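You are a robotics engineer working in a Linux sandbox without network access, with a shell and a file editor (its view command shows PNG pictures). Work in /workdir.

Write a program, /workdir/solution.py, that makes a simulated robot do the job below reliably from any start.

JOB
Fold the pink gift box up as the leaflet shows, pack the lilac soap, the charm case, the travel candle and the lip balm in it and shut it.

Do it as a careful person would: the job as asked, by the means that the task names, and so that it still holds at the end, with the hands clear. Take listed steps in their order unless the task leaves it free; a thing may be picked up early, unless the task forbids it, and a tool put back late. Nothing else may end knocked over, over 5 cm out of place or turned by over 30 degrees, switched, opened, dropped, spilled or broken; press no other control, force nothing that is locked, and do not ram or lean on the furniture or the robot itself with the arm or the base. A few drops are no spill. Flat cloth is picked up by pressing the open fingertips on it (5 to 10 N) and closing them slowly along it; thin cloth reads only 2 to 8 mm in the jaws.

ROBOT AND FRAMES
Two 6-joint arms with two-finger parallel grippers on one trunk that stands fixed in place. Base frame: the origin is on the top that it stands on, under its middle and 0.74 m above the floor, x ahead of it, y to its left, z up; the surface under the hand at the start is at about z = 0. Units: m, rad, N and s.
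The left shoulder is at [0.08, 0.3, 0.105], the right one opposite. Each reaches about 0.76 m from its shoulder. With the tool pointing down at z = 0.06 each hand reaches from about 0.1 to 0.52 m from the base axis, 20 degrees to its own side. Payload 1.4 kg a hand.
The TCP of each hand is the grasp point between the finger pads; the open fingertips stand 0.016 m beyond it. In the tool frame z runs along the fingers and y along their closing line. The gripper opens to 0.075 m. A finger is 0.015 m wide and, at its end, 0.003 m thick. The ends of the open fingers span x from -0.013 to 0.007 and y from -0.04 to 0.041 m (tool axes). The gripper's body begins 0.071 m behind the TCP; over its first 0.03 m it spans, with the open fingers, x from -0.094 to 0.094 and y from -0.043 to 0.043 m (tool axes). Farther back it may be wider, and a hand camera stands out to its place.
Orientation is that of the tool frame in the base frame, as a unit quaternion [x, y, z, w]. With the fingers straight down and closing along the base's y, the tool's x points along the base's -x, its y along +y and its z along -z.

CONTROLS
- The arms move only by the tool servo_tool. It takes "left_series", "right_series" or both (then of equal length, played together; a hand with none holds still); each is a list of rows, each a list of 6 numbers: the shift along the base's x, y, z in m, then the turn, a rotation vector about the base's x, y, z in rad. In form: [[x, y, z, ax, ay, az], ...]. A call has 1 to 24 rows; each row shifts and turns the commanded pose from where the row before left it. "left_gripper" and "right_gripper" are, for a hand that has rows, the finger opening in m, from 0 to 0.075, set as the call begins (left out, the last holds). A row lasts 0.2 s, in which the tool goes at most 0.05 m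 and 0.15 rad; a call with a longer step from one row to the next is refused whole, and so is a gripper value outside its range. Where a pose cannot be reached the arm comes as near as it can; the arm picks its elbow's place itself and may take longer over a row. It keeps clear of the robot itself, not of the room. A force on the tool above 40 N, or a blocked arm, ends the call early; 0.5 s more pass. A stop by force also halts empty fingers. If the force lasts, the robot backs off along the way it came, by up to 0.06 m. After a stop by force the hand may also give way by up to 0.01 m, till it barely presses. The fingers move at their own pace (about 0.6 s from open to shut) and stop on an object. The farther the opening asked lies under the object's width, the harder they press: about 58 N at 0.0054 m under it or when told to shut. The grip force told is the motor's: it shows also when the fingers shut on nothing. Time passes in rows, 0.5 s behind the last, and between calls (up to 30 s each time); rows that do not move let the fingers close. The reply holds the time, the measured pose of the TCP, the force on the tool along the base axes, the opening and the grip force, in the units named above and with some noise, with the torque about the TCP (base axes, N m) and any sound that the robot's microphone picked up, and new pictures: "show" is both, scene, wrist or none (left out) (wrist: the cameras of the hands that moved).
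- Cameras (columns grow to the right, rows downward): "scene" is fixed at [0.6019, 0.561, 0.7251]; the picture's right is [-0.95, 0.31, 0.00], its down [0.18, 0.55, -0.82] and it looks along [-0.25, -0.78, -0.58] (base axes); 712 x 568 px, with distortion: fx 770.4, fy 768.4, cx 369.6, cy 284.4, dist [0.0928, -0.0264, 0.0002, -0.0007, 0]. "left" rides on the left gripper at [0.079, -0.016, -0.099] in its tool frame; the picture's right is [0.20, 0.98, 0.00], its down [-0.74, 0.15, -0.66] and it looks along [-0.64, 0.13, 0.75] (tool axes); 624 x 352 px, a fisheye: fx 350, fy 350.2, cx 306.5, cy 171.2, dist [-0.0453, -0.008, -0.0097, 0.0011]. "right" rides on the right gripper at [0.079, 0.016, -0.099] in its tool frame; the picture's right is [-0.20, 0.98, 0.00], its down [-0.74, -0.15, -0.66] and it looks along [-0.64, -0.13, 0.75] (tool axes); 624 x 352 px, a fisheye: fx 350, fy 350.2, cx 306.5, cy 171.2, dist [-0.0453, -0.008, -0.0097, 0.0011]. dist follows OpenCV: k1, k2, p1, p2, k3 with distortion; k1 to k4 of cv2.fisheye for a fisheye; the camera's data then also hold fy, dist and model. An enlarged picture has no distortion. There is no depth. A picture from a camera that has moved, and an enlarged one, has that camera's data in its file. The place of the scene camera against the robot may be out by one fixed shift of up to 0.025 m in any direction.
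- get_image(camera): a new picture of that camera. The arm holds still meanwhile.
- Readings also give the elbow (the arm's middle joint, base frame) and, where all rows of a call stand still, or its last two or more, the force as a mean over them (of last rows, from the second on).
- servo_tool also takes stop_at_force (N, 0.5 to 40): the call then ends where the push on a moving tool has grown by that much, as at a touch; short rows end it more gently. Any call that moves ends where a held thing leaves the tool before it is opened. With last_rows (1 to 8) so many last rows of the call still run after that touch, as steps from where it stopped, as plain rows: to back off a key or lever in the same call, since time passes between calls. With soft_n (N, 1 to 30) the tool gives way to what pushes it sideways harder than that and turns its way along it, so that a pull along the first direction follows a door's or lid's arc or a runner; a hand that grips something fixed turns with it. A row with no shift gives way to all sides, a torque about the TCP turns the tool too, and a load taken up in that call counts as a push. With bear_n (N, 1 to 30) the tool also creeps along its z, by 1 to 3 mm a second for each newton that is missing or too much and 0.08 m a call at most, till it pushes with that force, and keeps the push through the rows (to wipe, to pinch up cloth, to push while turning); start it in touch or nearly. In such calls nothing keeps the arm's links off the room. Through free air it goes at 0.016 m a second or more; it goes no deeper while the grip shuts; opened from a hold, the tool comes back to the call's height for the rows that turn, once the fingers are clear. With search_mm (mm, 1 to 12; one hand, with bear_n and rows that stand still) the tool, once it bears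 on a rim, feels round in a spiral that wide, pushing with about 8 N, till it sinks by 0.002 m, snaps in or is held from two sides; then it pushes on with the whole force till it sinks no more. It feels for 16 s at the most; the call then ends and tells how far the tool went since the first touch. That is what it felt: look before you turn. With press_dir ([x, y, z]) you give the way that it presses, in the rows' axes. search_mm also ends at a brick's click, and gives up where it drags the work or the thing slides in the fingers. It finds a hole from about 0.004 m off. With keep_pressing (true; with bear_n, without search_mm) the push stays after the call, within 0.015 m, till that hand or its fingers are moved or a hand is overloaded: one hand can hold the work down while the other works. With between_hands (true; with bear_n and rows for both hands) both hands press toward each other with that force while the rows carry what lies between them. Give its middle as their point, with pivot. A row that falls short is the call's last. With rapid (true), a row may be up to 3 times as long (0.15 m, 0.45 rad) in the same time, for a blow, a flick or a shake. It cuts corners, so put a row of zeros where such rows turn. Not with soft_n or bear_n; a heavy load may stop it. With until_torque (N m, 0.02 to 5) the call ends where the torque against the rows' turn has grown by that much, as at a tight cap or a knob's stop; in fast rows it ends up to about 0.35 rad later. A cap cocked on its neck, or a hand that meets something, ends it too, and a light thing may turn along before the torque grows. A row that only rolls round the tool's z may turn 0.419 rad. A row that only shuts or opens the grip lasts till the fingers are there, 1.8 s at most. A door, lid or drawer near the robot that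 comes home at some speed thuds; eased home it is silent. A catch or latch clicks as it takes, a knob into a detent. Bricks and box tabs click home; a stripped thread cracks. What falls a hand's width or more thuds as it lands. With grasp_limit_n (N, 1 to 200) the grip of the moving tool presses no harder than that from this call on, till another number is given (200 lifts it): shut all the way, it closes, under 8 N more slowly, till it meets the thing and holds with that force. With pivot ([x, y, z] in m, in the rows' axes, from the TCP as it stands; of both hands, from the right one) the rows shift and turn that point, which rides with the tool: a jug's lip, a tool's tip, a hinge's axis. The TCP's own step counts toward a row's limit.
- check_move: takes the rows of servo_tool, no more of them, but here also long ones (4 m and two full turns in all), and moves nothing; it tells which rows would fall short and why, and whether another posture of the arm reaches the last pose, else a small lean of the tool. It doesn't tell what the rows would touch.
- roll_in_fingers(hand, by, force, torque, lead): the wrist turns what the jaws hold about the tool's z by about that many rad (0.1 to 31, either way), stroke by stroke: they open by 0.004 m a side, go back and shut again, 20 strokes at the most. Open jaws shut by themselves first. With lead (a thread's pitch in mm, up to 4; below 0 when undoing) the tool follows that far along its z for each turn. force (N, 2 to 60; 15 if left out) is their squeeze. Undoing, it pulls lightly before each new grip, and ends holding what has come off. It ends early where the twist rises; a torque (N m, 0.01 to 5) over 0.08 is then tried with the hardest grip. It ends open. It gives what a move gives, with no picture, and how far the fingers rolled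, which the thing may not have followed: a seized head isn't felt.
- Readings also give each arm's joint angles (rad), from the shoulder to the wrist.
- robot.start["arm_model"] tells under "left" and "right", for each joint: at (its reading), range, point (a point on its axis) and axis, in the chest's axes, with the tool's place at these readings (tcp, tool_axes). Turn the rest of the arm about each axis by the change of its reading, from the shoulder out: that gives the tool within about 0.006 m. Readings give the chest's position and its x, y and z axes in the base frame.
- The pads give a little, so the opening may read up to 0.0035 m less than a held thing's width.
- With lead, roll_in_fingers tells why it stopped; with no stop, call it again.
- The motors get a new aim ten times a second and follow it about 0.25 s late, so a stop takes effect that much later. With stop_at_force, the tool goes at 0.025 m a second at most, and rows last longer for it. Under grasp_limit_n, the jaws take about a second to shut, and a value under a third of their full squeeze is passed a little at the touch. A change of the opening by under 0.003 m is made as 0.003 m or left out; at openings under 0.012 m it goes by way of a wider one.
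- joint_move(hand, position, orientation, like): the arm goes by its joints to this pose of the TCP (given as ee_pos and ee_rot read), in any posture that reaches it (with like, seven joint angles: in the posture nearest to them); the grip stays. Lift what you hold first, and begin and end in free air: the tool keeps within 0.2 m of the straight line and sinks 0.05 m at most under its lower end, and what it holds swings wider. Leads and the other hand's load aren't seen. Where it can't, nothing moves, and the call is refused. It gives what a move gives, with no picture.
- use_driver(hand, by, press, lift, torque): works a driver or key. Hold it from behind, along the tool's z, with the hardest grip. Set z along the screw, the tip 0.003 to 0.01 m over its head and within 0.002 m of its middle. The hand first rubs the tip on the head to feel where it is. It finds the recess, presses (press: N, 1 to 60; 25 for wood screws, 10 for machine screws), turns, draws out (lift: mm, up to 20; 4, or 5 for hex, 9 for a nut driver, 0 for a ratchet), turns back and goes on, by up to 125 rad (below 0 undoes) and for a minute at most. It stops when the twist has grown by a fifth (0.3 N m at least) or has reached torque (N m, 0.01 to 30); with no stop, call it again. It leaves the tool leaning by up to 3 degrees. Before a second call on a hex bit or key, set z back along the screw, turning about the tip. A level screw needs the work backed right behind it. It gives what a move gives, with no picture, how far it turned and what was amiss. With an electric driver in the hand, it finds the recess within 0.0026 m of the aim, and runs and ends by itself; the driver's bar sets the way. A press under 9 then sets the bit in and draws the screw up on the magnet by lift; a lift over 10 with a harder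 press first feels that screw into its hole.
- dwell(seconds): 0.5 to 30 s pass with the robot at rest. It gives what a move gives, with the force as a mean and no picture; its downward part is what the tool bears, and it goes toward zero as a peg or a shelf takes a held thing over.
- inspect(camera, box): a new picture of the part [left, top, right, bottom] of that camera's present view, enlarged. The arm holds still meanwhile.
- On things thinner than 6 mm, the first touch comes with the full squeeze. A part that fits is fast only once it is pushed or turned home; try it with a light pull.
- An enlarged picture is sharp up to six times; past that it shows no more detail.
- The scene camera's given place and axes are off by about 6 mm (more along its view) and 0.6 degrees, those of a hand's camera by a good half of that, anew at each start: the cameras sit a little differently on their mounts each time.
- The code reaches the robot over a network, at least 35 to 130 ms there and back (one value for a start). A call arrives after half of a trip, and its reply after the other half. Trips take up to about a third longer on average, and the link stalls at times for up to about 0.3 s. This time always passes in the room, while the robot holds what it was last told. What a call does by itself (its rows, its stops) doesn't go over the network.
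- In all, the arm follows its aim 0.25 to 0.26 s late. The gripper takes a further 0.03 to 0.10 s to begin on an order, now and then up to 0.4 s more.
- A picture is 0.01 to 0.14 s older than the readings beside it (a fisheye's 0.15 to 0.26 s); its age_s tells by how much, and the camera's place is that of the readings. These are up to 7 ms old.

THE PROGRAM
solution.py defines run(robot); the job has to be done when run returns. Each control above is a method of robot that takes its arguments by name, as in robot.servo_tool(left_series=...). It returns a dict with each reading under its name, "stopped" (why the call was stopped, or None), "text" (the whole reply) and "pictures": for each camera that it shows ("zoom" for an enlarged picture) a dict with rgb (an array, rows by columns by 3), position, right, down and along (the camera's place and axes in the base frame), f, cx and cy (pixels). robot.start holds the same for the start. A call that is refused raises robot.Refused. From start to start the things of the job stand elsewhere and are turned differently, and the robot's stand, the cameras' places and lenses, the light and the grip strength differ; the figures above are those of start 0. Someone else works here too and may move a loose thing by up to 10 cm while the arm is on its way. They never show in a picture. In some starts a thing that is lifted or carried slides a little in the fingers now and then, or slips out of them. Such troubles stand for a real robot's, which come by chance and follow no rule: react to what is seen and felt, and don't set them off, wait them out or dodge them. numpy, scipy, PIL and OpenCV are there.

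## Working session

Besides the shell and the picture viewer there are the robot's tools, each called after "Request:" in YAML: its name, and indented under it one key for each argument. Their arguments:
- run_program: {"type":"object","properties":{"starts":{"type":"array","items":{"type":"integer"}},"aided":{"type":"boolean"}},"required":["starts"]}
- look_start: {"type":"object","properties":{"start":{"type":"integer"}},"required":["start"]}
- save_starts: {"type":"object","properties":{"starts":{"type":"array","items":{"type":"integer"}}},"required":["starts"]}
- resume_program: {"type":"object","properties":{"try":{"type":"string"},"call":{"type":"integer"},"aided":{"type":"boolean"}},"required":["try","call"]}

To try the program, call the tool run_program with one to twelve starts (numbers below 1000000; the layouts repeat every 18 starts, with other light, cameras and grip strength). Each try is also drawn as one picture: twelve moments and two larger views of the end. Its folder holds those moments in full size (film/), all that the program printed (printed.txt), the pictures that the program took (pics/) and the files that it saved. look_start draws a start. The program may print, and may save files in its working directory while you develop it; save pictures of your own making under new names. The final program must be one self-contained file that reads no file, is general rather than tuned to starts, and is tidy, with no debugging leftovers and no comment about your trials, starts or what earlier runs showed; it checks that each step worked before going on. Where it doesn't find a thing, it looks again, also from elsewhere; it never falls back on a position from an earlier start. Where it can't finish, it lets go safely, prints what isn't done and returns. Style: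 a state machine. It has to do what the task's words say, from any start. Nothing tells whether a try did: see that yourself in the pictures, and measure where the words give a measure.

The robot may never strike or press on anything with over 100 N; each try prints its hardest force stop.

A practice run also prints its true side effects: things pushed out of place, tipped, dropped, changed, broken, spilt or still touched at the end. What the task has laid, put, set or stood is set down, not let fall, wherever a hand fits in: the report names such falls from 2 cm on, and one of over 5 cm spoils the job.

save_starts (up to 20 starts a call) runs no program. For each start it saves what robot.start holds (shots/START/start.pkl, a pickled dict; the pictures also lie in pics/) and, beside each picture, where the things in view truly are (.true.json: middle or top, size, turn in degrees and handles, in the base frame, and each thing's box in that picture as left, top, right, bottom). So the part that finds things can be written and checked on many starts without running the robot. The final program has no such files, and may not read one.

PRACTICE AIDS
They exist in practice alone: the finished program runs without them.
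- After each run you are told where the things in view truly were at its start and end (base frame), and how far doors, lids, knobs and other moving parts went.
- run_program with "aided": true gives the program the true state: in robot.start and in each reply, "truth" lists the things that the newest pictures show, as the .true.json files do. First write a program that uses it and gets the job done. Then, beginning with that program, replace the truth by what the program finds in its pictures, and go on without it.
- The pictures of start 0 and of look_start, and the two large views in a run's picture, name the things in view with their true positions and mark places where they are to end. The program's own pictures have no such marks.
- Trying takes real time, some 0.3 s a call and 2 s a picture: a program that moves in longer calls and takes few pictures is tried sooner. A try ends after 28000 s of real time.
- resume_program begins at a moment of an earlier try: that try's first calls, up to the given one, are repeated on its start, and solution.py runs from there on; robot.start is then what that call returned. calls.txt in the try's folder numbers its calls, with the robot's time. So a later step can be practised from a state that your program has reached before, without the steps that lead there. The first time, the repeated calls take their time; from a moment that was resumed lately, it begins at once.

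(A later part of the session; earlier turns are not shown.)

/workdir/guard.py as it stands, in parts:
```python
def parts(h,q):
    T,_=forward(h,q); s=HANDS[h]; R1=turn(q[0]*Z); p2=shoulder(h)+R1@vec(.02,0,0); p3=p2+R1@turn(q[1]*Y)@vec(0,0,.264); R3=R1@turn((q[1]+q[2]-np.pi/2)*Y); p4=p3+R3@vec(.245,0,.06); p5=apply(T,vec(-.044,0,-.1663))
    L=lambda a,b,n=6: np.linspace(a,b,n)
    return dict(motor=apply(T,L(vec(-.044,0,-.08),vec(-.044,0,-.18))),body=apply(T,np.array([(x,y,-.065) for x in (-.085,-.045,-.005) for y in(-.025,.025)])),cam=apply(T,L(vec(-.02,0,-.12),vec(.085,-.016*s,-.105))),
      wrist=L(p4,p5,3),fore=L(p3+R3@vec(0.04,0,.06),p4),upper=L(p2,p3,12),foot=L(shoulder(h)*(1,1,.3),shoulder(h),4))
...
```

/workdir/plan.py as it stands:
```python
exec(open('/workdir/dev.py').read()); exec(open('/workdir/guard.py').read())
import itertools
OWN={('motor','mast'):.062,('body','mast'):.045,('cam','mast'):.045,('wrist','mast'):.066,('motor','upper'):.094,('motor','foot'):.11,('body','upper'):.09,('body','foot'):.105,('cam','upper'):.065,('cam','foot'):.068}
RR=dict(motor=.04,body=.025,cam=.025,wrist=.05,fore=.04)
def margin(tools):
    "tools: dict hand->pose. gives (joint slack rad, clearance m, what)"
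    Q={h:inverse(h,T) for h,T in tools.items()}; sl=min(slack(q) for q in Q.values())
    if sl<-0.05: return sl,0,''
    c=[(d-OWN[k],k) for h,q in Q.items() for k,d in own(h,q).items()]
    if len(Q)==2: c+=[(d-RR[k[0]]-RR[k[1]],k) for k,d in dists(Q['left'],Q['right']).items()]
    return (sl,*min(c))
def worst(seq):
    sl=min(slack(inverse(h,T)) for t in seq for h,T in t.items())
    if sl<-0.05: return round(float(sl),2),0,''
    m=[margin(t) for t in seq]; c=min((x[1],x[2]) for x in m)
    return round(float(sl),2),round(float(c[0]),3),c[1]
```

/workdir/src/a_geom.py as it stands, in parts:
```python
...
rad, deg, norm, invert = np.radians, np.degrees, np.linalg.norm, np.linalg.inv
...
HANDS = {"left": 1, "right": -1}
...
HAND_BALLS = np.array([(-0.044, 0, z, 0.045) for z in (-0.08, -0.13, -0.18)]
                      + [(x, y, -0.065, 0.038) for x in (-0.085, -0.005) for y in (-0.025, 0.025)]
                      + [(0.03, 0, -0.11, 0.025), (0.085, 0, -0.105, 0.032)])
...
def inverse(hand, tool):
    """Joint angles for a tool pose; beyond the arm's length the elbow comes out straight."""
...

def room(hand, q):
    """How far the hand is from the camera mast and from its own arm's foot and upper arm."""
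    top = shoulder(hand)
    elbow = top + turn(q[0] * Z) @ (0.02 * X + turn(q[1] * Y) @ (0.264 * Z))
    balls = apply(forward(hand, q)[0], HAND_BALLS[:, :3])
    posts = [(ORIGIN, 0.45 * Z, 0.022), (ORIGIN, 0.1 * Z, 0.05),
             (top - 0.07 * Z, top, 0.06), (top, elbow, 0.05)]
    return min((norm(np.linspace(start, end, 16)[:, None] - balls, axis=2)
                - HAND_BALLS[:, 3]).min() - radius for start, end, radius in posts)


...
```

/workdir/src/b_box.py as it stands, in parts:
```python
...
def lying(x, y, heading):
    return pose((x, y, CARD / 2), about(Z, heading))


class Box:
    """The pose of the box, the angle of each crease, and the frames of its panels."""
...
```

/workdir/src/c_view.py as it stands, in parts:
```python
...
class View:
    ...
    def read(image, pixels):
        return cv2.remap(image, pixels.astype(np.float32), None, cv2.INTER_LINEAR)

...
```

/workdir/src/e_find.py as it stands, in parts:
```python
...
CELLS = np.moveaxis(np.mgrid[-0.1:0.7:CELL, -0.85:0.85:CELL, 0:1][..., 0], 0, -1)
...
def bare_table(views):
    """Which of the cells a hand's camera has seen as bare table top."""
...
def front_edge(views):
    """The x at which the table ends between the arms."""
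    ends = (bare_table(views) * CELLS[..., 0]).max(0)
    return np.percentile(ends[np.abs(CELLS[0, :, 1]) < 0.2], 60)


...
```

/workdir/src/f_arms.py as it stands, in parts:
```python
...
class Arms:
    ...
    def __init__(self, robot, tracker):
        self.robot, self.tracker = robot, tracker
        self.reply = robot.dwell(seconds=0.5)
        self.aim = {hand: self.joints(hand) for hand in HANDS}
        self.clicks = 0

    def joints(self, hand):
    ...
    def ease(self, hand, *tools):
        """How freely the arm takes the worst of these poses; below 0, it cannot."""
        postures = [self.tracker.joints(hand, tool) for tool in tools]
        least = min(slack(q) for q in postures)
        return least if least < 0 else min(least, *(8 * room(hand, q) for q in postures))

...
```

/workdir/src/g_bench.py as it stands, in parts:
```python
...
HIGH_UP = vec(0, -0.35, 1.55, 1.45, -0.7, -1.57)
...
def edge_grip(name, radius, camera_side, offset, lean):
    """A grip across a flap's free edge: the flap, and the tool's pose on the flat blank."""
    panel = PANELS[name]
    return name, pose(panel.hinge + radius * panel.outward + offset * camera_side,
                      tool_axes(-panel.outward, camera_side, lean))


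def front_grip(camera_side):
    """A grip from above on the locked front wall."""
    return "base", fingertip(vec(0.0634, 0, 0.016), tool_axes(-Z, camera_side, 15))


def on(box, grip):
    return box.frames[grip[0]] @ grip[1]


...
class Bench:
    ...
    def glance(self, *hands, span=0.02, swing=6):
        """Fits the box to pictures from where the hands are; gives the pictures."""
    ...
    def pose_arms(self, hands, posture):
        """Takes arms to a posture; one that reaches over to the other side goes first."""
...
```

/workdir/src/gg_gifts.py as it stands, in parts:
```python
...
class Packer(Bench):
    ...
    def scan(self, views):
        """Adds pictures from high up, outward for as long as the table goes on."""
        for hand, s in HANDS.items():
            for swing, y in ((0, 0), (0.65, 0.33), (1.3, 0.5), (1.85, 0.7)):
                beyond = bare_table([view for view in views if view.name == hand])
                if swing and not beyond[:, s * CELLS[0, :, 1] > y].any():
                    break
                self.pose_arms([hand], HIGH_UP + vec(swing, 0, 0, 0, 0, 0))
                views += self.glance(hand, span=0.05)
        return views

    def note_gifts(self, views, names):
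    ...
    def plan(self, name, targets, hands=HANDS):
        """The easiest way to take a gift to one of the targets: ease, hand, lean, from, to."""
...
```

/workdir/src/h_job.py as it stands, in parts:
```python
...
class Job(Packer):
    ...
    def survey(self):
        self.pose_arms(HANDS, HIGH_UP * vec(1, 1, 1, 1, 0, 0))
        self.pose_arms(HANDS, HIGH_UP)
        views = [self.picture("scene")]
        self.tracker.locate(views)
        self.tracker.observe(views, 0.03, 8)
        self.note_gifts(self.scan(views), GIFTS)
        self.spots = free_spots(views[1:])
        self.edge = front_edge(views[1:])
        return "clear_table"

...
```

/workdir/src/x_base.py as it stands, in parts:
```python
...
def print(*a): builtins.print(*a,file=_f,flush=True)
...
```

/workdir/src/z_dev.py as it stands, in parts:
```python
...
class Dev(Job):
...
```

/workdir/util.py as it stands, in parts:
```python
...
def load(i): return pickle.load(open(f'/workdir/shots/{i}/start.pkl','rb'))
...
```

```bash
        self.look()
        return "lift_sides"

    def fold_side(self):
        for hand, name in SIDES.items():
            if self.box.angles[name] < 62:
                s = HANDS[hand]
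                self.take(hand, edge_grip(name, 0.04, -X, 0, 15), 0.03)
                self.guide(self.box.placed(lying(0.3, 0.03 * s, -8 * s)).folded({name: 138}))
                self.guide(self.box.placed(lying(0.29, 0, 0)).folded({name: 74}))
                self.release(hand)
                self.tracker.expect(self.box, [name])
                self.look()
                return "fold_side"
        return "fold_ear"

    def fold_ear(self):
        due = [name for name, (_, most) in EARS.items()
               if self.box.angles[name] < springs_to(most) - 22]
        if not due:
            return "raise_front"
        name, panel = due[0], PANELS[due[0]]
        hand, most = EARS[name]
        station = lying(0.29, 0, 8 * HANDS[hand])
        if not near(self.box.place, station, 0.06, 24):
            self.shift_box(station, SIDE_GRIPS)
            return "fold_ear"
        grip = name, fingertip(panel.hinge + 0.038 * panel.outward,
                               tool_axes(-HANDS[hand] * Y, -panel.outward))

        def within_reach(box, angles, margin):
            for angle in angles:
                if self.arms.ease(hand, on(box.folded({name: angle}), grip)) > margin:
                    return box.folded({name: angle})
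            raise Trouble(f"the {name} is out of reach")

        self.take(hand, grip, shape=within_reach(self.box, np.arange(self.box.angles[name], 90, 5), 0.15))
        bent = within_reach(self.box.placed(station), range(most, 100, -5), 0)
        rest = springs_to(bent.angles[name] - 12)
        self.guide(bent)
        self.guide(bent.placed(lying(0.28, 0, 0)).folded({name: rest + 10}))
        self.release(hand)
        self.tracker.expect(self.box.folded({name: rest}), [name])
        self.look()
        return "fold_ear"

    def raise_front(self):
        """The right hand tips the box by a side wall, so that the left can grip the front."""
        wall, edge = edge_grip("side-", 0.033, -X, 0.04, 28), edge_grip("inner", 0.03, Y, 0.015, 20)
        if self.arms.ease("right", on(self.box, wall), on(self.box, wall) @ pose(-0.05 * Z)) < 0.03:
            self.shift_box(lying(0.29, 0, 20), SIDE_GRIPS)
            return "raise_front"
        self.take("right", wall)
        flat = self.box.placed(lying(0.27, 0.05, 70)).folded({"side-": 80})
        if self.box.angles["front"] > 30:
            self.guide(flat.raised(0.003), flat)
            self.guide(flat.folded({"side-": 94}), right=("base", -14))
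            return "roll_front"
        tipped = flat.placed(flat.place @ motion(vec(0, 0, 0, rad(-18), 0, 0), 0.11 * Y))
        self.guide(flat.raised(0.004), tipped.folded({"side-": 75}))
        self.slide_on({"left": edge}, flat.folded({"front": 25}), run_in=0.05)
        self.guide(flat)
        self.clamp({"left": edge}, flat.folded({"front": 25}))
        self.guide(flat.folded({"front": 80, "side-": 76}), right=("base", -10), left=("front", 3))
        self.guide(flat.folded({"front": 80, "side-": 94}), flat.folded({"front": 92, "side-": 94}),
                   right=("base", -12), left=("front", 3.5))
        self.guide(self.box.folded({"front": 50}), right=("base", -14))
        self.release("left")
        self.tracker.expect(self.box.folded({"front": 42}), ["front"])
        self.glance("left")
        return "roll_front"

    def roll_front(self):
        """While the right hand holds the box, the left rolls the inner wall over the ears."""
        opening = 0.038

        def aim(point, tilt, offset, force, torque=ORIGIN):
            tool = fingertip(point, about(Y, tilt) @ tool_axes(-Z, Y, 15), offset)
            axes = self.box.place[:3, :3]
            return self.arms.solve("left", self.box.place @ tool, axes @ force, axes @ torque)

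        def push(front, roll, force, gap=0.0):
            top = min(68, max(roll / 2, roll - 12))
            frame = Box(lying(0, 0, 0), {"front": front, "top": top, "inner": roll - top}).frames["inner"]
            return aim(apply(frame, vec(0.142, 0.025, -CARD / 2 - gap)),
                       np.interp(roll, (50, 125), (25, 4)), -opening / 2 - 0.002,
                       force * frame[:3, 2] - np.interp(roll, (30, 125), (0, 6)) * X)

        def roll(angles, force):
            self.arms.play({"left": [push(90, angle, force) for angle in angles]}, pace=0.012)

        def pinch(width, *where):
            self.arms.play({"left": [aim(*where)]}, {"left": width}, 0.012, 1, may_slip=True)

        self.arms.play({"left": self.arms.route("left", push(self.box.angles["front"], 8, 0, 0.03),
                                                self.clearance())}, {"left": opening}, rest=1)
        self.glance("left")
        start = self.box.angles["front"]
        if start < 28:
            raise Trouble("the front wall is not up")
        self.arms.play({"left": [push(start + share * (90 - start), 10, 2.5 * share)
                                 for share in np.linspace(0, 1, 5)]}, pace=0.02)
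        roll((25, 40, 55), 5)
        roll((70, 88), 7)
        # Easing off lets an ear that the wall has dragged along slide back under the wall's top.
        for _ in range(5):
            for angles, force in (((78,), 2), ((95,), 7), ((85,), 2), ((105, 125), 7)):
                roll(angles, force)
            if apply(self.arms.tool("left"), vec(0, -opening / 2, TIP))[2] < 0.046:
                break
        else:
            raise Trouble("an ear is in the inner wall's way")
        self.guide(self.box.folded({"side-": 89}), right=("base", -14))
        for width, height, load in ((0.03, 0.012, 3), (0.02, 0.019, 0), (0.012, 0.019, 0),
                                    (0.006, 0.018, 0)):
            pinch(width, vec(0.0682, 0.025, height), 0, width / 2, vec(-3, 0, -load))
        for width, tilt in ((0.006, -3), (0.012, -10)):
            pinch(width, vec(0.0585, 0.025, 0.015), tilt, -width / 2, vec(-3, 0, -7), -0.7 * Y)
        pinch(0.035, vec(0.0633, 0.025, 0.018), 0, 0, ORIGIN)
        self.rise("left")
        self.release("right", 0.018)
        self.tracker.expect(self.box.folded({"front": 89, "top": 80, "inner": 100, "side+": 89,
                                             "front ear+": 90, "front ear-": 90}), ["front"])
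        self.look()
        return "lock_front"

    def lock_front(self):
        """Presses on the wall's top until both tabs have clicked home."""
        if self.box.angles["front"] < 78:
            return "raise_front"
        tool = self.box.place @ fingertip(vec(0.0615, 0, 0.0445), tool_axes(-Z, X))
        self.make_way("left")
        self.arms.travel({"left": pose(0.015 * Z) @ tool}, {"left": OPEN})
        self.arms.settle({"left": pose(0.012 * Z) @ tool})
        self.arms.play({"left": [self.arms.solve("left", tool, -force * Z) for force in (3, 15, 27)]},
                       pace=0.01, rest=2)
        self.rise("left")
        self.tracker.expect(self.box.folded({"top": 90, "inner": 90}), ["front"])
        self.look()
        return "fold_tuck" if self.arms.clicks >= 2 else "lock_front"

    def fold_tuck(self):
        """The left hand tips the box by its front, so that the right can grip the lid's flap."""
        if self.box.angles["tuck"] > 30 and self.box.angles["back"] > 9:
            return "fold_wing"
        wall, edge = front_grip(Y), edge_grip("tuck", 0.027, Y, 0, 25)
        flat = self.box.placed(lying(0.27, 0.08, 108))
        self.take("left", wall)
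        self.guide(flat.raised(0.003),
                   flat.placed(flat.place @ motion(vec(0, 0, 0, 0, rad(6), 0), 0.068 * X)))
        self.slide_on({"right": edge}, self.box.folded({"tuck": 20}))
        self.guide(flat)
        self.clamp({"right": edge}, flat.folded({"tuck": 25, "back": 4}))
        self.guide(flat.folded({"tuck": 95, "back": 1}),
                   flat.folded({"tuck": 42, "lid": 8, "back": 66}))
        self.guide(flat.folded({"tuck": 48, "lid": 2, "back": 22}))
        self.release("right")
        self.release("left")
        self.tracker.expect(flat.folded({"tuck": 44, "lid": 1, "back": 17}), ["back", "tuck"])
        self.look()
        return "fold_tuck"

    def fold_wing(self):
        for hand, name in WINGS.items():
            if self.box.angles[name] < 50:
                station = lying(0.15, 0, 180)
                if not near(self.box.place, station, 0.03, 10):
                    self.shift_box(station, WALL_GRIPS)
                    return "fold_wing"
                grips = {hand: edge_grip(name, 0.028, X, -0.015, 20)}
                shape = self.box.folded({name: max(20, self.box.angles[name])})
                self.make_way(hand)
                self.slide_on(grips, shape, sink=0.006)
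                self.clamp(grips, shape)
                self.guide(shape.placed(lying(0.17, 0, 180 - 12 * HANDS[hand])).folded({name: 135}))
                self.guide(shape.placed(station).folded({name: 75}))
                self.release(hand)
                self.tracker.expect(self.box.folded({name: 67}), [name])
                self.look()
                return "fold_wing"
        return "crease_wings"

    def crease_wings(self):
        """Both hands iron the wings flat on the lid, so that they spring back to upright."""
        if min(self.box.angles[name] for name in WINGS.values()) > 82:
            return "pack"
        if not near(self.box.place, lying(0.15, 0, 180), 0.04, 12):
            self.shift_box(lying(0.15, 0, 180), WALL_GRIPS)
            return "crease_wings"
        opening, flat = 0.036, self.box.folded({"back": 0, "lid": 0})

        def finger(hand, box, inward, height):
            spot = vec(-0.181, -HANDS[hand] * (0.087 - inward), height)
            axes = box.place[:3, :3] @ about(X, 22 * HANDS[hand]) @ tool_axes(-Z, X, 10)
            return fingertip(apply(box.frames["lid"], spot), axes, HANDS[hand] * opening / 2)

        self.arms.travel({hand: finger(hand, self.box, -0.032, 0.06) for hand in HANDS},
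                         dict.fromkeys(HANDS, opening), self.clearance())
        for *where, squeeze, load in ((self.box, -0.028, 0.021, 0, 0), (self.box, -0.003, 0.021, 1.8, 0),
                                      (flat, 0, 0.021, 2, 0), (flat, 0.01, 0.017, 4.5, 2),
                                      (flat, 0.025, 0, 4, 7)):
            self.arms.play({hand: [self.arms.solve(hand, finger(hand, *where),
                                                   squeeze * s * flat.place[:3, 1] - load * Z)]
                            for hand, s in HANDS.items()}, pace=0.015)
        self.rise(*HANDS, height=0.07)
        self.tracker.expect(self.box.folded(dict.fromkeys(WINGS.values(), 89)), WINGS.values())
        self.look()
        return "crease_wings"

    def pack(self):
        station = lying(0.27, 0.085, 95)
        if not near(self.box.place, station, 0.035, 10):
            self.shift_box(station, WALL_GRIPS)
            return "pack"
        due = [name for name in GIFTS if name not in self.packed]
        if not due:
            return "raise_lid"
        name = due[0]
        if name not in self.gifts:
            self.note_gifts(self.scan([]), due)
            return "pack"
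        slots = turned(self.box.place @ lying(*SLOTS[name]), 180)
        if self.plan(name, slots)[0] < 0.02:
            self.park(name)
            return "pack"
        self.carry(name, slots)
        self.packed.append(name)
        self.tracker.expect(self.box)
        self.look()
        return "pack"

    def poke(self, hand, point, pitch, force=ORIGIN):
        """Joint aims for a fingertip at a point, the hand coming from its own end of the box."""
        along = vec(-HANDS[hand] * np.cos(rad(pitch)), 0, -np.sin(rad(pitch)))
        return self.arms.solve(hand, self.box.place @ fingertip(point, tool_axes(along, Y, 12)),
                               self.box.place[:3, :3] @ force)

    def raise_lid(self):
        """The right fingertip swings back wall and lid up; the left hand steadies the box."""
        def push(back, lid, pitch, radius):
            frame = Box(np.eye(4), {"back": back, "lid": lid}).frames["lid"]
            return self.poke("right", apply(frame, vec(-0.109 - radius, 0, -CARD)), pitch,
                             0.14 / radius * frame[:3, 2])

        def lead(*points):
            self.arms.play({"left": [self.poke("left", vec(x, 0, z), pitch)
                                     for x, z, pitch in points]}, {"left": 0}, rest=1)

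        self.take("left", front_grip(Y), 0.022)
        self.guide(self.box.placed(lying(0.28, 0.09, 95)))
        self.pose_arms(["right"], LOOKOUT)
        self.glance("right")
        under = [self.poke("right", vec(x, 0, 0.012), 25) for x in (-0.28, -0.24, -0.2)]
        self.arms.play({"right": self.arms.route("right", under[0], self.clearance())},
                       {"right": 0}, 0.048)
        self.arms.play({"right": under + [push(back, 5, 18, 0.085)
                                          for back in (20, 35, 50, 65, 80, 90)]}, pace=0.025)
        self.arms.play({"right": [push(70, 0, 18, 0.085)]})
        self.release("left", 0.022)
        self.arms.play({"left": [self.poke("left", vec(0.1, 0, 0.07), 65)]})
        lead((0.1, 0.04, 40), (0.068, 0.028, 35))
        self.arms.play({"right": [push(90, *step) for step in (
            (5, 18, 0.09), (20, 25, 0.09), (35, 35, 0.085), (50, 45, 0.08), (60, 50, 0.075))]},
            pace=0.02)
        lead((0.115, 0.05, 40), (0.115, 0.13, 55))
        self.tracker.expect(self.box.folded({"back": 90, "lid": 60}), ["lid"])
        self.glance("left")
        return "tuck_in"

    def tuck_in(self):
        """The left fingertip folds the flap in behind the front; the right steadies the box."""
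        def push(lid, tuck, pitch, force, gap=0.0):
            frame = Box(np.eye(4), {"back": 88, "lid": lid, "tuck": tuck}).frames["tuck"]
            return self.poke("left", apply(frame, vec(-0.2543, 0, -CARD - gap)), pitch,
                             force * frame[:3, 2])

        def steady(force):
            return self.poke("right", vec(-0.07, 0, 0.032), 25, force * X)

        lid = self.box.angles["back"] + self.box.angles["lid"] - 88
        if lid < 45:
            raise Trouble("the lid is not over the box")
        self.arms.play({"left": [push(lid, 45, 55, 0, 0.025), push(lid + 4, 60, 55, 1.7)]},
                       pace=0.02)
        self.arms.play({"right": [self.poke("right", vec(x, 0, z), pitch) for x, z, pitch in (
            (-0.05, 0.09, 40), (-0.1, 0.09, 30), (-0.1, 0.032, 25))] + [steady(1)]}, pace=0.025)
        for step in ((66, 80, 45, 4), (68, 106, 40, 6), (74, 106, 35, 6), (82, 102, 35, 5.5)):
            self.arms.play({"left": [push(*step)], "right": [steady(step[-1])]}, pace=0.012)
        self.arms.play({"left": [self.poke("left", vec(0.075, 0, 0.055), 35)],
                        "right": [steady(1)]}, pace=0.012)
        self.arms.play({"left": [self.poke("left", vec(x, 0, z), pitch, -load * Z)
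                                 for x, z, pitch, load in ((0.075, 0.085, 55, 0), (0.042, 0.085, 70, 0),
                                                           (0.042, 0.06, 70, 2), (0.042, 0.044, 70, 6))]},
                       pace=0.02)
        self.rise("left")
        self.release("right", 0)
        self.tracker.expect(self.box.folded({"back": 88, "lid": 90, "tuck": 89}), ["back", "lid"])
        self.look()
        return "check_lid"

    def check_lid(self):
        return "done" if self.box.angles["back"] + self.box.angles["lid"] > 170 else "raise_lid"


E
cat > src/z_dev.py <<'E'
import builtins,pickle,base64,traceback,time
_f=open('out.txt','w')
def say(*a): builtins.print(*a,file=_f,flush=True)
class Spy:
    def __init__(s,r): s.r=r; s.start=r.start; s.Refused=r.Refused; s.n=CALL0; s.log=[]; s.true=None; s.T={}; s.clock=0; s.see(r.start); s.npic=0
    def see(s,r):
        if r.get('truth'):
            s.true=truebox(r['truth'],s.true); s.T.update({t['name']:t for t in r['truth']})
        s.clock=r.get('clock',s.clock)
    def __getattr__(s,name):
        def call(**k):
            r=getattr(s.r,name)(**k); s.n+=1; s.see(r); s.npic+=name in('get_image','inspect')
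            s.log.append((s.n,name,k,{'where':[(f.name,f.lineno) for f in traceback.extract_stack() if f.filename==run.__code__.co_filename][:-1],**{a:b for a,b in r.items() if a!='pictures'}}))
            if name in('servo_tool','dwell'):
                for l in r['text'].split('\n'):
                    if not any(w in l[:22] for w in ('clock','ee_pos','ee_rot','wrist_force','moment','grip_width','grasp_force','joint angles','elbow:','chest','joints allow','mean force','stops so far','stopped in')): say('  >>',s.n,l[-120:])
            return r
        return call
def plain(b): return b and (b.place,b.angles)
def gap(b,t):
    d=difference(t.place,b.place); return '%+.0f %+.0f %+.1f'%(d[0]*1e3,d[1]*1e3,deg(d[5]))+''.join(' %s %.0f/%.0f'%(SHORT[n],b.angles[n],t.angles[n]) for n in CREASES if abs(b.angles[n]-t.angles[n])>9)
class Dev(Job):
    def __init__(s,robot):
        super().__init__(robot); s.looks=[]; s.snaps=[]; s.scene=None; s.pics={}; t=s.tracker; observe=t.observe
        def watched(views,span,swing):
            s.looks.append(dict(n=s.robot.n,pics=[v.number for v in views],span=span,swing=swing,loose=set(t.loose),guess=plain(t.box),true=plain(s.robot.true),errors=t.errors.copy(),spread=t.spread.copy(),state=s.state))
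            q=observe(views,span,swing); s.looks[-1].update(q=q,found=plain(t.box))
            if s.robot.true: say('  . look',s.robot.n,''.join(v.name[0] for v in views),'q%.2f'%q,gap(t.box,s.robot.true))
            return q
        t.observe=watched
    def picture(s,c):
        v=super().picture(c); v.number=s.robot.npic-1; s.pics[v.number]=dict(n=s.robot.n,cam=c,joints=v.joints,balance=v.balance,camera=v.camera,T={n:t for n,t in s.robot.T.items() if n in GIFTS}); return v
    def note(s,tag=''):
        r=s.arms.reply
        say('  ',s.robot.n,tag,boxstr(s.robot.true),'| w %.1f %.1f'%(r['left_grip_width']*1e3,r['right_grip_width']*1e3),'F',*[np.round(r[h+'_wrist_force']).astype(int).tolist() for h in HANDS])
    def zoom(s,half=0.16,P=(0,0,0.02)):
        s.scene=s.scene or s.picture('scene'); P=apply((s.robot.true or s.box).place,vec(*P)); c=s.scene.project(P); w=half*s.scene.lens['f']/norm(P-s.scene.eye)
        b=[int(x) for x in (max(0,c[0]-w),max(0,c[1]-w*.8),min(712,c[0]+w),min(568,c[1]+w*.8))]
        if b[2]-b[0]>30 and b[3]-b[1]>30: s.robot.inspect(camera='scene',box=b)
    def gifterr(s,n):
        t=s.robot.T.get(n); return n[:5]+(' none' if n not in s.gifts else ' ?' if not t else ' %s'%np.round((s.gifts[n][:2,3]-t['centre'][:2])*1e3).astype(int).tolist())
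    def note_gifts(s,views,names):
        super().note_gifts(views,names); say('  . gifts',*map(s.gifterr,names))
    def carry(s,name,targets):
        super().carry(name,targets); say('  . put',s.gifterr(name),s.gifts[name][:2,3].round(2))
    def snap(s):
        t=s.tracker
        s.snaps.append((s.robot.n,pickle.dumps({**{k:v for k,v in s.__dict__.items() if k not in('robot','tracker','arms','looks','snaps','scene','pics')},'aim':dict(s.arms.aim),'clicks':s.arms.clicks,'errors':t.errors,'spread':t.spread,'box':plain(s.box),'true':plain(s.robot.true),'T':s.robot.T})))
    def step(s):
        s.snap()
        if s.state==LAST or s.robot.clock>float(OPT.get('until',1e9)): raise KeyboardInterrupt
        say('==',s.state,s.robot.n,'t%.0f'%s.robot.clock,boxstr(s.robot.true)); return super().step()
    def recover(s):
        say('!! TROUBLE',s.trouble,[f.name for f in traceback.extract_tb(s.trouble.__traceback__)][1:]); s.note(); s.zoom()
        s.troubles=getattr(s,'troubles',0)+1
        if s.troubles>int(OPT.get('troubles',4)): raise KeyboardInterrupt
        return super().recover()
def run(robot):
    spy=Spy(robot); j=Dev(spy)
    if SNAP:
        d=pickle.loads(base64.b64decode(SNAP)); j.arms.aim=d.pop('aim'); j.arms.clicks=d.pop('clicks'); j.tracker.errors=d.pop('errors'); j.tracker.spread=d.pop('spread'); j.tracker.box=Box(*d.pop('box')); t=d.pop('true'); spy.true=t and Box(*t); spy.T=d.pop('T'); j.__dict__.update(d)
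        j.state=FIRST or j.state; j.troubles=0
    try: j.work()
    except KeyboardInterrupt: pass
    except Exception: say('!! CRASH',traceback.format_exc(-4)[-900:])
    j.snap(); say('== END',j.state,spy.n,'t%.0f'%spy.clock,boxstr(spy.true))
    try: j.zoom()
    finally: pickle.dump(dict(log=spy.log,looks=j.looks,snaps=j.snaps,pics=j.pics),open('log.pkl','wb'))
E
cat > src/i_run.py <<'E'
E
python3 - <<'E'
p='/workdir/src/h_job.py'; s=open(p).read().rstrip('\n')+'''

    def let_go(self):
        """Sets down what is carried, frees the hands and lifts them clear."""
        if self.load:
            name, hand, start = self.load
            self.load = None
            self.gifts.pop(name, None)
            if self.arms.width(hand) > 0.015:
                if not near(self.arms.tool(hand), start, 0.02, 10):
                    self.arms.travel({hand: above(start)}, height=self.clearance() + 0.005)
                self.set_down(hand, start)
        for hand in list(self.grips):
            self.release(hand, 0.03)
        self.rise(*HANDS, height=0.06)

    def recover(self):
        """Lets go, finds the box anew and goes back to the start of the step that failed."""
        state, creases = RESTARTS[self.failed]
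        self.let_go()
        self.tracker.expect(Box(lying(*self.box.centre[:2], self.box.heading), self.rested), creases)
        self.look()
        return state

    def step(self):
        try:
            return getattr(self, self.state)()
        except (Trouble, self.robot.Refused) as trouble:
            self.trouble = trouble
            if self.state != "recover":
                self.failed = self.state
            return "recover"

    def work(self):
        while self.state != "done" and self.visits[self.state] < 14:
            self.visits[self.state] += 1
            self.state = self.step()


def run(robot):
    Job(robot).work()
'''
s=s.replace('''        self.edge, self.packed = None, []
''','''        self.edge, self.packed = None, []
        self.state, self.failed, self.trouble, self.visits = "survey", None, None, Counter()
''')
s=s.replace('''

def springs_to''','''
# For each state: where to start again after trouble, and the creases that are then in doubt.
FRONT, LID = ["front", "top", "inner"], ["back", "lid", "tuck"]
RESTARTS = {
    "survey": ("survey", []),
    "clear_table": ("survey", []),
    "centre_blank": ("survey", []),
    "calibrate": ("calibrate", []),
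    "overhang": ("overhang", []),
    "lift_sides": ("lift_sides", SIDES.values()),
    "fold_side": ("lift_sides", SIDES.values()),
    "fold_ear": ("fold_ear", EARS),
    "raise_front": ("raise_front", FRONT),
    "roll_front": ("lock_front", FRONT),
    "lock_front": ("lock_front", ["front"]),
    "fold_tuck": ("fold_tuck", LID),
    "fold_wing": ("fold_wing", WINGS.values()),
    "crease_wings": ("fold_wing", WINGS.values()),
    "pack": ("pack", []),
    "raise_lid": ("check_lid", LID),
    "tuck_in": ("check_lid", LID),
}


def springs_to''')
open(p,'w').write(s)
p='/workdir/src/g_bench.py'; s=open(p).read()
s=s.replace('''        return self.glance(*HANDS, span=0.12, swing=40)
''','''        views = self.glance(*HANDS, span=0.12, swing=40)
        self.rested = self.box.angles
        return views
''').replace('self.grips, self.balance = {}, {}','self.grips, self.balance, self.rested = {}, {}, {}')
open(p,'w').write(s)
p='/workdir/src/a_geom.py'; s=open(p).read()
s=s.replace('import cv2\n','from collections import Counter\n\nimport cv2\n',1)
open(p,'w').write(s)
E
rm src/i_run.py
sed -i 's/\[a-h\]_\*/[a-h]*_*/' mkdev dev.py
python3 - <<'E'
p='/workdir/dry.py'; s=open(p).read()
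a=s.index('G["Dev"].glance')
s=s[:a]+'''TR=truth(st); TB=truebox(TR.values()); EDGE=float(sys.argv[2]) if len(sys.argv)>2 else 0.42
if 'lilac soap' not in TR: TR['lilac soap']=dict(centre=[.2,-.2,.013],yaw=30)
G['Bench'].glance=lambda s,*h,**k:[]; Dev.zoom=Dev.note=lambda s,*a,**k:None; Tracker.observe=lambda s,*a:1; Tracker.locate=lambda s,v:s.expect(TB); G['front_edge']=lambda v:EDGE
y0=TB.centre[1]; bare=((CELLS[...,0]<EDGE)&(abs(CELLS[...,1]-y0)<0.65)).astype(np.uint8); G['bare_table']=lambda v:bare
def ng(s,v,names): s.gifts.update({n:pose((*TR[n]['centre'][:2],0),about(Z,TR[n]['yaw']+90)) for n in names})
Dev.note_gifts=ng; Dev.sight=lambda s,h,n,p,t:p
F=Fake(); G['run'](F); pickle.dump(LOW,open('low.pkl','wb'))
print(''.join(l for l in open('out.txt') if len(sys.argv)<4 and not l.startswith('  .') or l[:4] in('   w','!! T','!! C','== E')),end='')
'''
s=s.replace("r=dict(stopped=None,text='clock',clock=s.t)","r=dict(stopped=None,text='clock',clock=s.t,heard='click')").replace("class Fake:","LOW=[]\nclass Fake:").replace("q=inverse(h,s.T[h])\n","q=inverse(h,s.T[h]); LOW.append((h,q,[f.name for f in traceback.extract_stack()[5:6]]))\n").replace("extract_stack()[3:-3]","extract_stack()[5:-3]")
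open(p,'w').write(s)
E
./mkdev && time python3 dry.py 15 | cut -c1-210
```

```text
Traceback (most recent call last):
  File "/workdir/dry.py", line 44, in <module>
    F=Fake(); G['run'](F); pickle.dump(LOW,open('low.pkl','wb'))
              ~~~~~~~~^^^
  File "/workdir/solution.py", line 1705, in run
    j.snap(); say('== END',j.state,spy.n,'t%.0f'%spy.clock,boxstr(spy.true))
    ~~~~~~^^
  File "/workdir/solution.py", line 1687, in snap
    s.snaps.append((s.robot.n,pickle.dumps({**{k:v for k,v in s.__dict__.items() if k not in('robot','tracker','arms','looks','snaps','scene','pics')},'aim':dict(s.arms.aim),'clicks':s.arms.clicks,'errors':t.errors,'spread':t.spread,'box':plain(s.box),'true':plain(s.robot.true),'T':s.robot.T})))
                              ~~~~~~~~~~~~^^^^^^^^^^^^^^^^^^^^^^^^^^^^^^^^^^^^^^^^^^^^^^^^^^^^^^^^^^^^^^^^^^^^^^^^^^^^^^^^^^^^^^^^^^^^^^^^^^^^^^^^^^^^^^^^^^^^^^^^^^^^^^^^^^^^^^^^^^^^^^^^^^^^^^^^^^^^^^^^^^^^^^^^^^^^^^^^^^^^^^^^^^^^^^^^^^^^^^^^^^^^^^^^^^^^^^^^^^^^^^^^^^^^^^^^^^^^^^^^^^^^^^^^^^^^
_pickle.PicklingError: Can't pickle <class 'Trouble'>: attribute lookup Trouble on builtins failed

real	0m0.969s
user	0m1.026s
sys	0m0.085s
```

```bash
cd /workdir && sed -i "s/'snaps','scene','pics')/'snaps','scene','pics','trouble')/" src/z_dev.py && wc -l src/*.py | tail -14 && ./mkdev && time python3 dry.py 15 | cut -c1-210
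```

```text
  156 src/a_geom.py
  143 src/b_box.py
  140 src/c_view.py
  144 src/d_track.py
  102 src/e_find.py
  120 src/f_arms.py
  189 src/g_bench.py
  125 src/gg_gifts.py
  489 src/h_job.py
  121 src/x_base.py
   30 src/y_truth.py
   68 src/z_dev.py
 1827 total
== survey 1 t0 (198,74,2) h1 
== clear_table 11 t17 (198,74,2) h1 
   warn ['clear_table', 'park', 'carry', 'carry', 'hover', 'travel'] {('body', 'cam'): 0.018}
== recover 17 t32 (198,74,2) h1 
!! TROUBLE the lilac soap is not held square ['clear_table', 'park', 'carry', 'carry', 'check_load']
== survey 20 t41 (198,74,2) h1 
== clear_table 30 t60 (198,74,2) h1 
== recover 36 t76 (198,74,2) h1 
!! TROUBLE the charm case is not held square ['clear_table', 'park', 'carry', 'carry', 'check_load']
== survey 39 t86 (198,74,2) h1 
== clear_table 49 t105 (198,74,2) h1 
== recover 55 t119 (198,74,2) h1 
!! TROUBLE the travel candle is not held square ['clear_table', 'park', 'carry', 'carry', 'check_load']
== survey 57 t125 (198,74,2) h1 
== clear_table 67 t143 (198,74,2) h1 
== recover 73 t157 (198,74,2) h1 
!! TROUBLE the lip balm is not held square ['clear_table', 'park', 'carry', 'carry', 'check_load']
== survey 75 t164 (198,74,2) h1 
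== clear_table 85 t182 (198,74,2) h1 
   warn ['clear_table', 'park', 'carry', 'carry', 'hover', 'travel'] {('body', 'cam'): 0.018}
== recover 91 t197 (198,74,2) h1 
!! TROUBLE the lilac soap is not held square ['clear_table', 'park', 'carry', 'carry', 'check_load']
== END recover 91 t197 (198,74,2) h1 
real	0m2.936s
user	0m2.942s
sys	0m0.142s
```

```bash
cd /workdir && python3 - <<'E'
p='/workdir/dry.py'; s=open(p).read()
s=s.replace("Dev.note_gifts=ng;","Dev.note_gifts=ng; Dev.check_load=lambda s:None;")
open(p,'w').write(s)
p='/workdir/src/gg_gifts.py'; s=open(p).read()
s=s.replace('''                views += self.glance(hand, span=0.05)
''','''                views += self.glance(hand, span=0.05)
        self.pose_arms(HANDS, HIGH_UP)
''')
open(p,'w').write(s)
E
./mkdev && time python3 dry.py 15 | cut -c1-230
cat > tmp/env.py <<'E'
exec(open('/workdir/plan.py').read())
L=pickle.load(open('/workdir/tmp/low.pkl','rb')); E={}
for h,q,w in L:
    P=parts(h,q); y=max((HANDS[h]*P[k][:,1]).max()+r for k,r in RR.items()); lo=max([0]+[HANDS[h]*p[1]+r for k,r in RR.items() for p in P[k] if p[2]-r<0.045])
    e=E.setdefault(w[0],{}).setdefault(h,[0,0,9]); e[0]=round(float(max(e[0],y)),2); e[1]=round(float(max(e[1],lo)),2); e[2]=round(float(min(e[2],min(P[k][:,2].min()-r for k,r in RR.items()))),3)
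for k,v in E.items(): print(k,v)
E
python3 tmp/env.py
```

```text
== survey 1 t0 (198,74,2) h1 
== clear_table 12 t21 (198,74,2) h1 
   warn ['clear_table', 'park', 'carry', 'carry', 'hover', 'travel'] {('body', 'cam'): 0.018}
   warn ['clear_table', 'park', 'carry', 'carry', 'travel'] {('body', 'cam'): 0.017}
== clear_table 22 t42 (198,74,2) h1 
== clear_table 31 t57 (198,74,2) h1 
== clear_table 40 t74 (198,74,2) h1 
== clear_table 49 t88 (198,74,2) h1 
== centre_blank 49 t88 (198,74,2) h1 
== calibrate 49 t88 (198,74,2) h1 
== overhang 64 t138 (198,74,2) h1 
== overhang 68 t151 (198,74,2) h1 
== lift_sides 68 t151 (198,74,2) h1 
== lift_sides 79 t170 (198,74,2) h1 
== fold_side 79 t170 (198,74,2) h1 
== fold_side 89 t192 (198,74,2) h1 
== fold_side 99 t214 (198,74,2) h1 
== fold_ear 99 t214 (198,74,2) h1 
== fold_ear 111 t246 (198,74,2) h1 
== fold_ear 122 t271 (198,74,2) h1 
== fold_ear 134 t303 (198,74,2) h1 
== fold_ear 145 t329 (198,74,2) h1 
== raise_front 145 t329 (198,74,2) h1 
   warn ['raise_front', 'slide_on', 'travel'] {('tight', 'left'): array([ 0.27,  0.3 ,  1.69,  1.54, -1.1 ,  0.71])}
== roll_front 160 t357 (198,74,2) h1 
   warn ['roll_front', 'pinch'] {('body', 'body'): 0.006}
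   warn ['roll_front', 'pinch'] {('body', 'body'): 0.011}
   warn ['roll_front', 'pinch'] {('body', 'body'): 0.02}
   warn ['roll_front', 'pinch'] {('body', 'body'): 0.021}
   warn ['roll_front', 'pinch'] {('body', 'body'): 0.013}
   warn ['roll_front', 'pinch'] {('body', 'body'): 0.003}
   warn ['roll_front', 'pinch'] {('body', 'body'): 0.013}
   warn ['roll_front', 'rise'] {('body', 'body'): 0.025}
== lock_front 182 t386 (198,74,2) h1 
== fold_tuck 190 t409 (198,74,2) h1 
== recover 199 t427 (198,74,2) h1 
!! TROUBLE the right hand cannot reach its goal ['fold_tuck', 'guide', 'solve']
== fold_tuck 207 t439 (198,74,2) h1 
== recover 216 t455 (198,74,2) h1 
!! TROUBLE the right hand cannot reach its goal ['fold_tuck', 'guide', 'solve']
== fold_tuck 224 t467 (198,74,2) h1 
== recover 233 t484 (198,74,2) h1 
!! TROUBLE the right hand cannot reach its goal ['fold_tuck', 'guide', 'solve']
== fold_tuck 241 t495 (198,74,2) h1 
== recover 250 t512 (198,74,2) h1 
!! TROUBLE the right hand cannot reach its goal ['fold_tuck', 'guide', 'solve']
== fold_tuck 258 t524 (198,74,2) h1 
== recover 267 t540 (198,74,2) h1 
!! TROUBLE the right hand cannot reach its goal ['fold_tuck', 'guide', 'solve']
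== END recover 267 t540 (198,74,2) h1 
survey {'left': [0.57, 0.0, 0.186], 'right': [0.55, 0.0, 0.192]}
clear_table {'right': [0.59, 0.0, 0.061], 'left': [0.62, 0.6, 0.02]}
calibrate {'left': [0.56, 0.0, 0.075], 'right': [0.4, 0.0, 0.075]}
overhang {'left': [0.39, 0.25, 0.042], 'right': [0.33, 0.18, 0.04]}
lift_sides {'left': [0.37, 0.37, -0.013], 'right': [0.37, 0.37, -0.013]}
fold_side {'right': [0.34, 0.23, 0.028], 'left': [0.34, 0.23, 0.028]}
fold_ear {'right': [0.39, 0.0, 0.069], 'left': [0.38, 0.0, 0.069]}
raise_front {'left': [0.45, 0.36, 0.014], 'right': [0.38, 0.18, 0.029]}
roll_front {'left': [0.35, 0.0, 0.056], 'right': [0.33, 0.1, 0.028]}
lock_front {'right': [0.34, 0.0, 0.167], 'left': [0.33, 0.0, 0.052]}
fold_tuck {'right': [0.41, 0.3, 0.009], 'left': [0.32, 0.0, 0.069]}
recover {'left': [0.33, 0.0, 0.072], 'right': [0.4, 0.3, 0.009]}
real	0m5.927s
user	0m6.008s
sys	0m0.080s
```

```bash
cd /workdir && cat > tmp/t6.py <<'E'
exec(open('/workdir/plan.py').read())
wall, edge = front_grip(Y), edge_grip("tuck", 0.027, Y, 0, 25)
for y in (0.08,0.11):
  for t,l,b in ((42,8,54),(30,8,66),(32,8,62),(25,8,66),(34,8,60)):
    B=Box(lying(.27,y,108),dict(tuck=t,lid=l,back=b)); print(y,t,l,b,worst([{'left':on(B,wall),'right':on(B,edge)}]),inverse('right',on(B,edge)).round(2))
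E
python3 tmp/t6.py; sed -n 1,12p runs/053*/out.txt | cut -c1-170
```

```text
0.08 42 8 54 (0.28, 0.084, ('wrist', 'wrist')) [ 0.91  0.23  1.4   1.26 -0.43  0.49]
0.08 30 8 66 (0.16, 0.06, ('wrist', 'wrist')) [ 0.98  0.33  1.21  1.38 -0.45  0.56]
0.08 32 8 62 (0.22, 0.075, ('wrist', 'wrist')) [ 0.94  0.27  1.3   1.31 -0.41  0.53]
0.08 25 8 66 (0.23, 0.072, ('body', 'wrist')) [ 0.94  0.27  1.28  1.31 -0.37  0.54]
0.08 34 8 60 (0.24, 0.079, ('wrist', 'wrist')) [ 0.93  0.25  1.33  1.29 -0.41  0.52]
0.11 42 8 54 (0.22, 0.085, ('wrist', 'wrist')) [ 0.96  0.34  1.26  1.31 -0.44  0.54]
0.11 30 8 66 (0.08, 0.061, ('wrist', 'wrist')) [ 1.02  0.46  1.03  1.45 -0.46  0.61]
0.11 32 8 62 (0.16, 0.076, ('wrist', 'wrist')) [ 0.99  0.39  1.15  1.37 -0.42  0.58]
0.11 25 8 66 (0.17, 0.072, ('body', 'wrist')) [ 0.99  0.39  1.12  1.37 -0.38  0.59]
0.11 34 8 60 (0.18, 0.08, ('wrist', 'wrist')) [ 0.98  0.37  1.18  1.35 -0.42  0.57]
== fold_tuck call 151 t 270 (266,44,2) h71 fr=89 to=78 in=101 s+88 fe+90 be+83 s-90 fe-90 be-84
   162  (274,74,9) h107 nose-6 roll+0 fr=90 to=78 in=102 s+88 fe+90 be+83 s-89 fe-90 be-84 | w 8.7 75.0 F [2, -2, 2] [0, 1, -1]
   168  (274,76,3) h107 nose-2 roll+0 li=4 tu=22 be+83 be-84 | w 8.7 2.1 F [0, 1, 3] [1, -2, 0]
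   169  (272,76,4) h107 nose-2 roll+0 ba=43 li=14 tu=53 be+83 be-84 | w 8.4 2.1 F [-2, 2, 3] [0, -4, -2]
   170  (272,76,3) h107 nose-1 roll+0 ba=26 li=5 tu=56 be+83 be-84 | w 8.4 2.1 F [-1, 1, 4] [2, 0, 2]
   175  (145,-7,6) h179 nose-2 roll+1 ba=23 li=4 tu=57 be+84 be-84 | w 74.4 2.1 F [0, 0, 1] [-4, -3, -2]
== fold_wing call 181 t 316 (142,-8,2) h179 ba=13 tu=45 be+84 be-84
   187  (141,-9,4) h180 nose+2 roll-0 ba=12 tu=44 be+84 w+19 be-84 | w 74.4 2.1 F [-2, 0, -1] [2, 0, -1]
   188  (170,16,12) h-175 nose+7 roll+1 ba=12 tu=44 be+83 w+131 be-83 | w 74.4 2.1 F [-2, 0, -1] [-1, -4, 0]
   190  (140,-8,14) h-177 nose+7 roll+3 ba=12 tu=44 be+83 w+72 be-83 | w 74.4 2.1 F [-1, 0, -1] [2, 1, -1]
== crease_wing call 195 t 343 (139,-8,2) h-177 ba=12 tu=44 be+83 w+67 be-83
   197  (140,-8,15) h-177 nose+12 roll-0 ba=12 tu=44 be+83 w+67 be-83 | w 74.4 74.7 F [0, -1, 0] [-1, -4, 14]
```

```bash
cd /workdir && python3 - <<'E'
p='/workdir/src/h_job.py'; s=open(p).read()
s=s.replace('{"tuck": 42, "lid": 8, "back": 66}','{"tuck": 30, "lid": 8, "back": 64}')
s=s.replace('''        self.edge = front_edge(views[1:])
''','''        self.arms.bounds = CELLS[0, bare_table(views[1:]).sum(0) > 25, 1][[0, -1]]
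''')
open(p,'w').write(s)
p='/workdir/src/a_geom.py'; s=open(p).read()
s=s.replace('''def room(hand, q):
    """How far the hand is from the camera mast and from its own arm's foot and upper arm."""''','''def room(hand, q, bounds):
    """How far the hand is from the camera mast, from its own arm and from two bounds in y."""''')
s=s.replace('''    return min((norm(np.linspace(start, end, 16)[:, None] - balls, axis=2)
                - HAND_BALLS[:, 3]).min() - radius for start, end, radius in posts)
''','''    gaps = [norm(np.linspace(start, end, 16)[:, None] - balls, axis=2) - radius
            for start, end, radius in posts] + [balls[:, 1] - bounds[0], bounds[1] - balls[:, 1]]
    return (np.vstack(gaps) - HAND_BALLS[:, 3]).min()
''')
open(p,'w').write(s)
p='/workdir/src/f_arms.py'; s=open(p).read()
s=s.replace("room(hand, q) for","room(hand, q, self.bounds) for").replace("        self.clicks = 0\n","        self.clicks, self.bounds = 0, (-1, 1)\n")
open(p,'w').write(s)
E
./mkdev && time python3 dry.py 15 | cut -c1-230 | tail -n +28; for i in 0 1 5 8 10 11 12 16; do echo L$i; python3 dry.py $i 0.$((37+i%4*4)) q | grep -v "roll_front\|raise_front\|raise_lid\|tuck_in\|wing" | cut -c1-230; done
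```

```text
   warn ['roll_front', 'pinch'] {('body', 'body'): 0.02}
   warn ['roll_front', 'pinch'] {('body', 'body'): 0.021}
   warn ['roll_front', 'pinch'] {('body', 'body'): 0.013}
   warn ['roll_front', 'pinch'] {('body', 'body'): 0.003}
   warn ['roll_front', 'pinch'] {('body', 'body'): 0.013}
   warn ['roll_front', 'rise'] {('body', 'body'): 0.025}
== lock_front 183 t391 (198,74,2) h1 
== fold_tuck 191 t414 (198,74,2) h1 
== fold_tuck 209 t447 (198,74,2) h1 
== fold_wing 209 t447 (198,74,2) h1 
== fold_wing 219 t470 (198,74,2) h1 
== fold_wing 229 t493 (198,74,2) h1 
== fold_wing 239 t517 (198,74,2) h1 
== crease_wings 239 t517 (198,74,2) h1 
== crease_wings 247 t532 (198,74,2) h1 
== pack 247 t532 (198,74,2) h1 
== pack 257 t554 (198,74,2) h1 
== pack 268 t580 (198,74,2) h1 
== pack 279 t608 (198,74,2) h1 
== pack 291 t636 (198,74,2) h1 
== pack 301 t658 (198,74,2) h1 
== raise_lid 301 t658 (198,74,2) h1 
== tuck_in 317 t693 (198,74,2) h1 
== check_lid 331 t716 (198,74,2) h1 
== END done 331 t716 (198,74,2) h1 
L0
   warn ['centre_blank', 'drag', 'travel'] {('right', ('cam', 'upper')): 0.062}
   warn ['centre_blank', 'drag'] {('right', ('cam', 'upper')): 0.054}
== END done 324 t712 (261,-298,2) h-5 
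L1
   warn ['centre_blank', 'drag'] {('right', ('cam', 'upper')): 0.053}
== END done 322 t711 (237,-318,2) h-15 
L5
== END done 327 t705 (322,240,2) h26 
L8
   warn ['centre_blank', 'drag'] {('right', ('cam', 'upper')): 0.064}
== END done 322 t705 (298,-316,2) h4 
L10
   warn ['pack', 'carry', 'carry', 'travel'] {('tight', 'right'): array([ 0.75,  0.65,  0.95,  1.53, -0.  , -0.4 ])}
   warn ['pack', 'carry', 'carry', 'travel'] {('tight', 'right'): array([ 1.21,  0.79,  0.7 ,  1.54, -0.  , -0.44])}
   warn ['pack', 'look', 'pose_arms'] {('tight', 'right'): array([ 1.09,  0.67,  0.91,  1.52,  0.13, -0.18])}
== END done 332 t728 (210,-174,2) h-16 
L11
   warn ['centre_blank', 'drag', 'travel'] {('left', ('cam', 'upper')): 0.058}
   warn ['centre_blank', 'drag'] {('left', ('cam', 'upper')): 0.052}
== END done 316 t688 (256,297,2) h28 
L12
!! TROUBLE there is no place to put the lilac soap aside ['clear_table', 'park']
   warn ['recover', 'recover', 'let_go', 'rise'] {('tight', 'left'): array([-0.  , -0.18,  1.12,  1.54, -0.7 , -1.57]), ('tight', 'right'): array([-0.  , -0.18,  1.12,  1.54,  0.7 ,  1.57])}
!! TROUBLE there is no place to put the lilac soap aside ['clear_table', 'park']
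   warn ['recover', 'recover', 'let_go', 'rise'] {('tight', 'left'): array([-0.  , -0.18,  1.12,  1.54, -0.7 , -1.57]), ('tight', 'right'): array([ 0.  , -0.18,  1.12,  1.54,  0.7 ,  1.57])}
!! TROUBLE there is no place to put the lilac soap aside ['clear_table', 'park']
   warn ['recover', 'recover', 'let_go', 'rise'] {('tight', 'left'): array([-0.  , -0.18,  1.12,  1.54, -0.7 , -1.57]), ('tight', 'right'): array([ 0.  , -0.18,  1.12,  1.54,  0.7 ,  1.57])}
!! TROUBLE there is no place to put the lilac soap aside ['clear_table', 'park']
   warn ['recover', 'recover', 'let_go', 'rise'] {('tight', 'left'): array([-0.  , -0.18,  1.12,  1.54, -0.7 , -1.57]), ('tight', 'right'): array([ 0.  , -0.18,  1.12,  1.54,  0.7 ,  1.57])}
!! TROUBLE there is no place to put the lilac soap aside ['clear_table', 'park']
== END recover 59 t115 (247,280,2) h26 
L16
== END done 344 t751 (178,80,2) h176 
real	0m8.025s
user	0m8.045s
sys	0m0.084s
```

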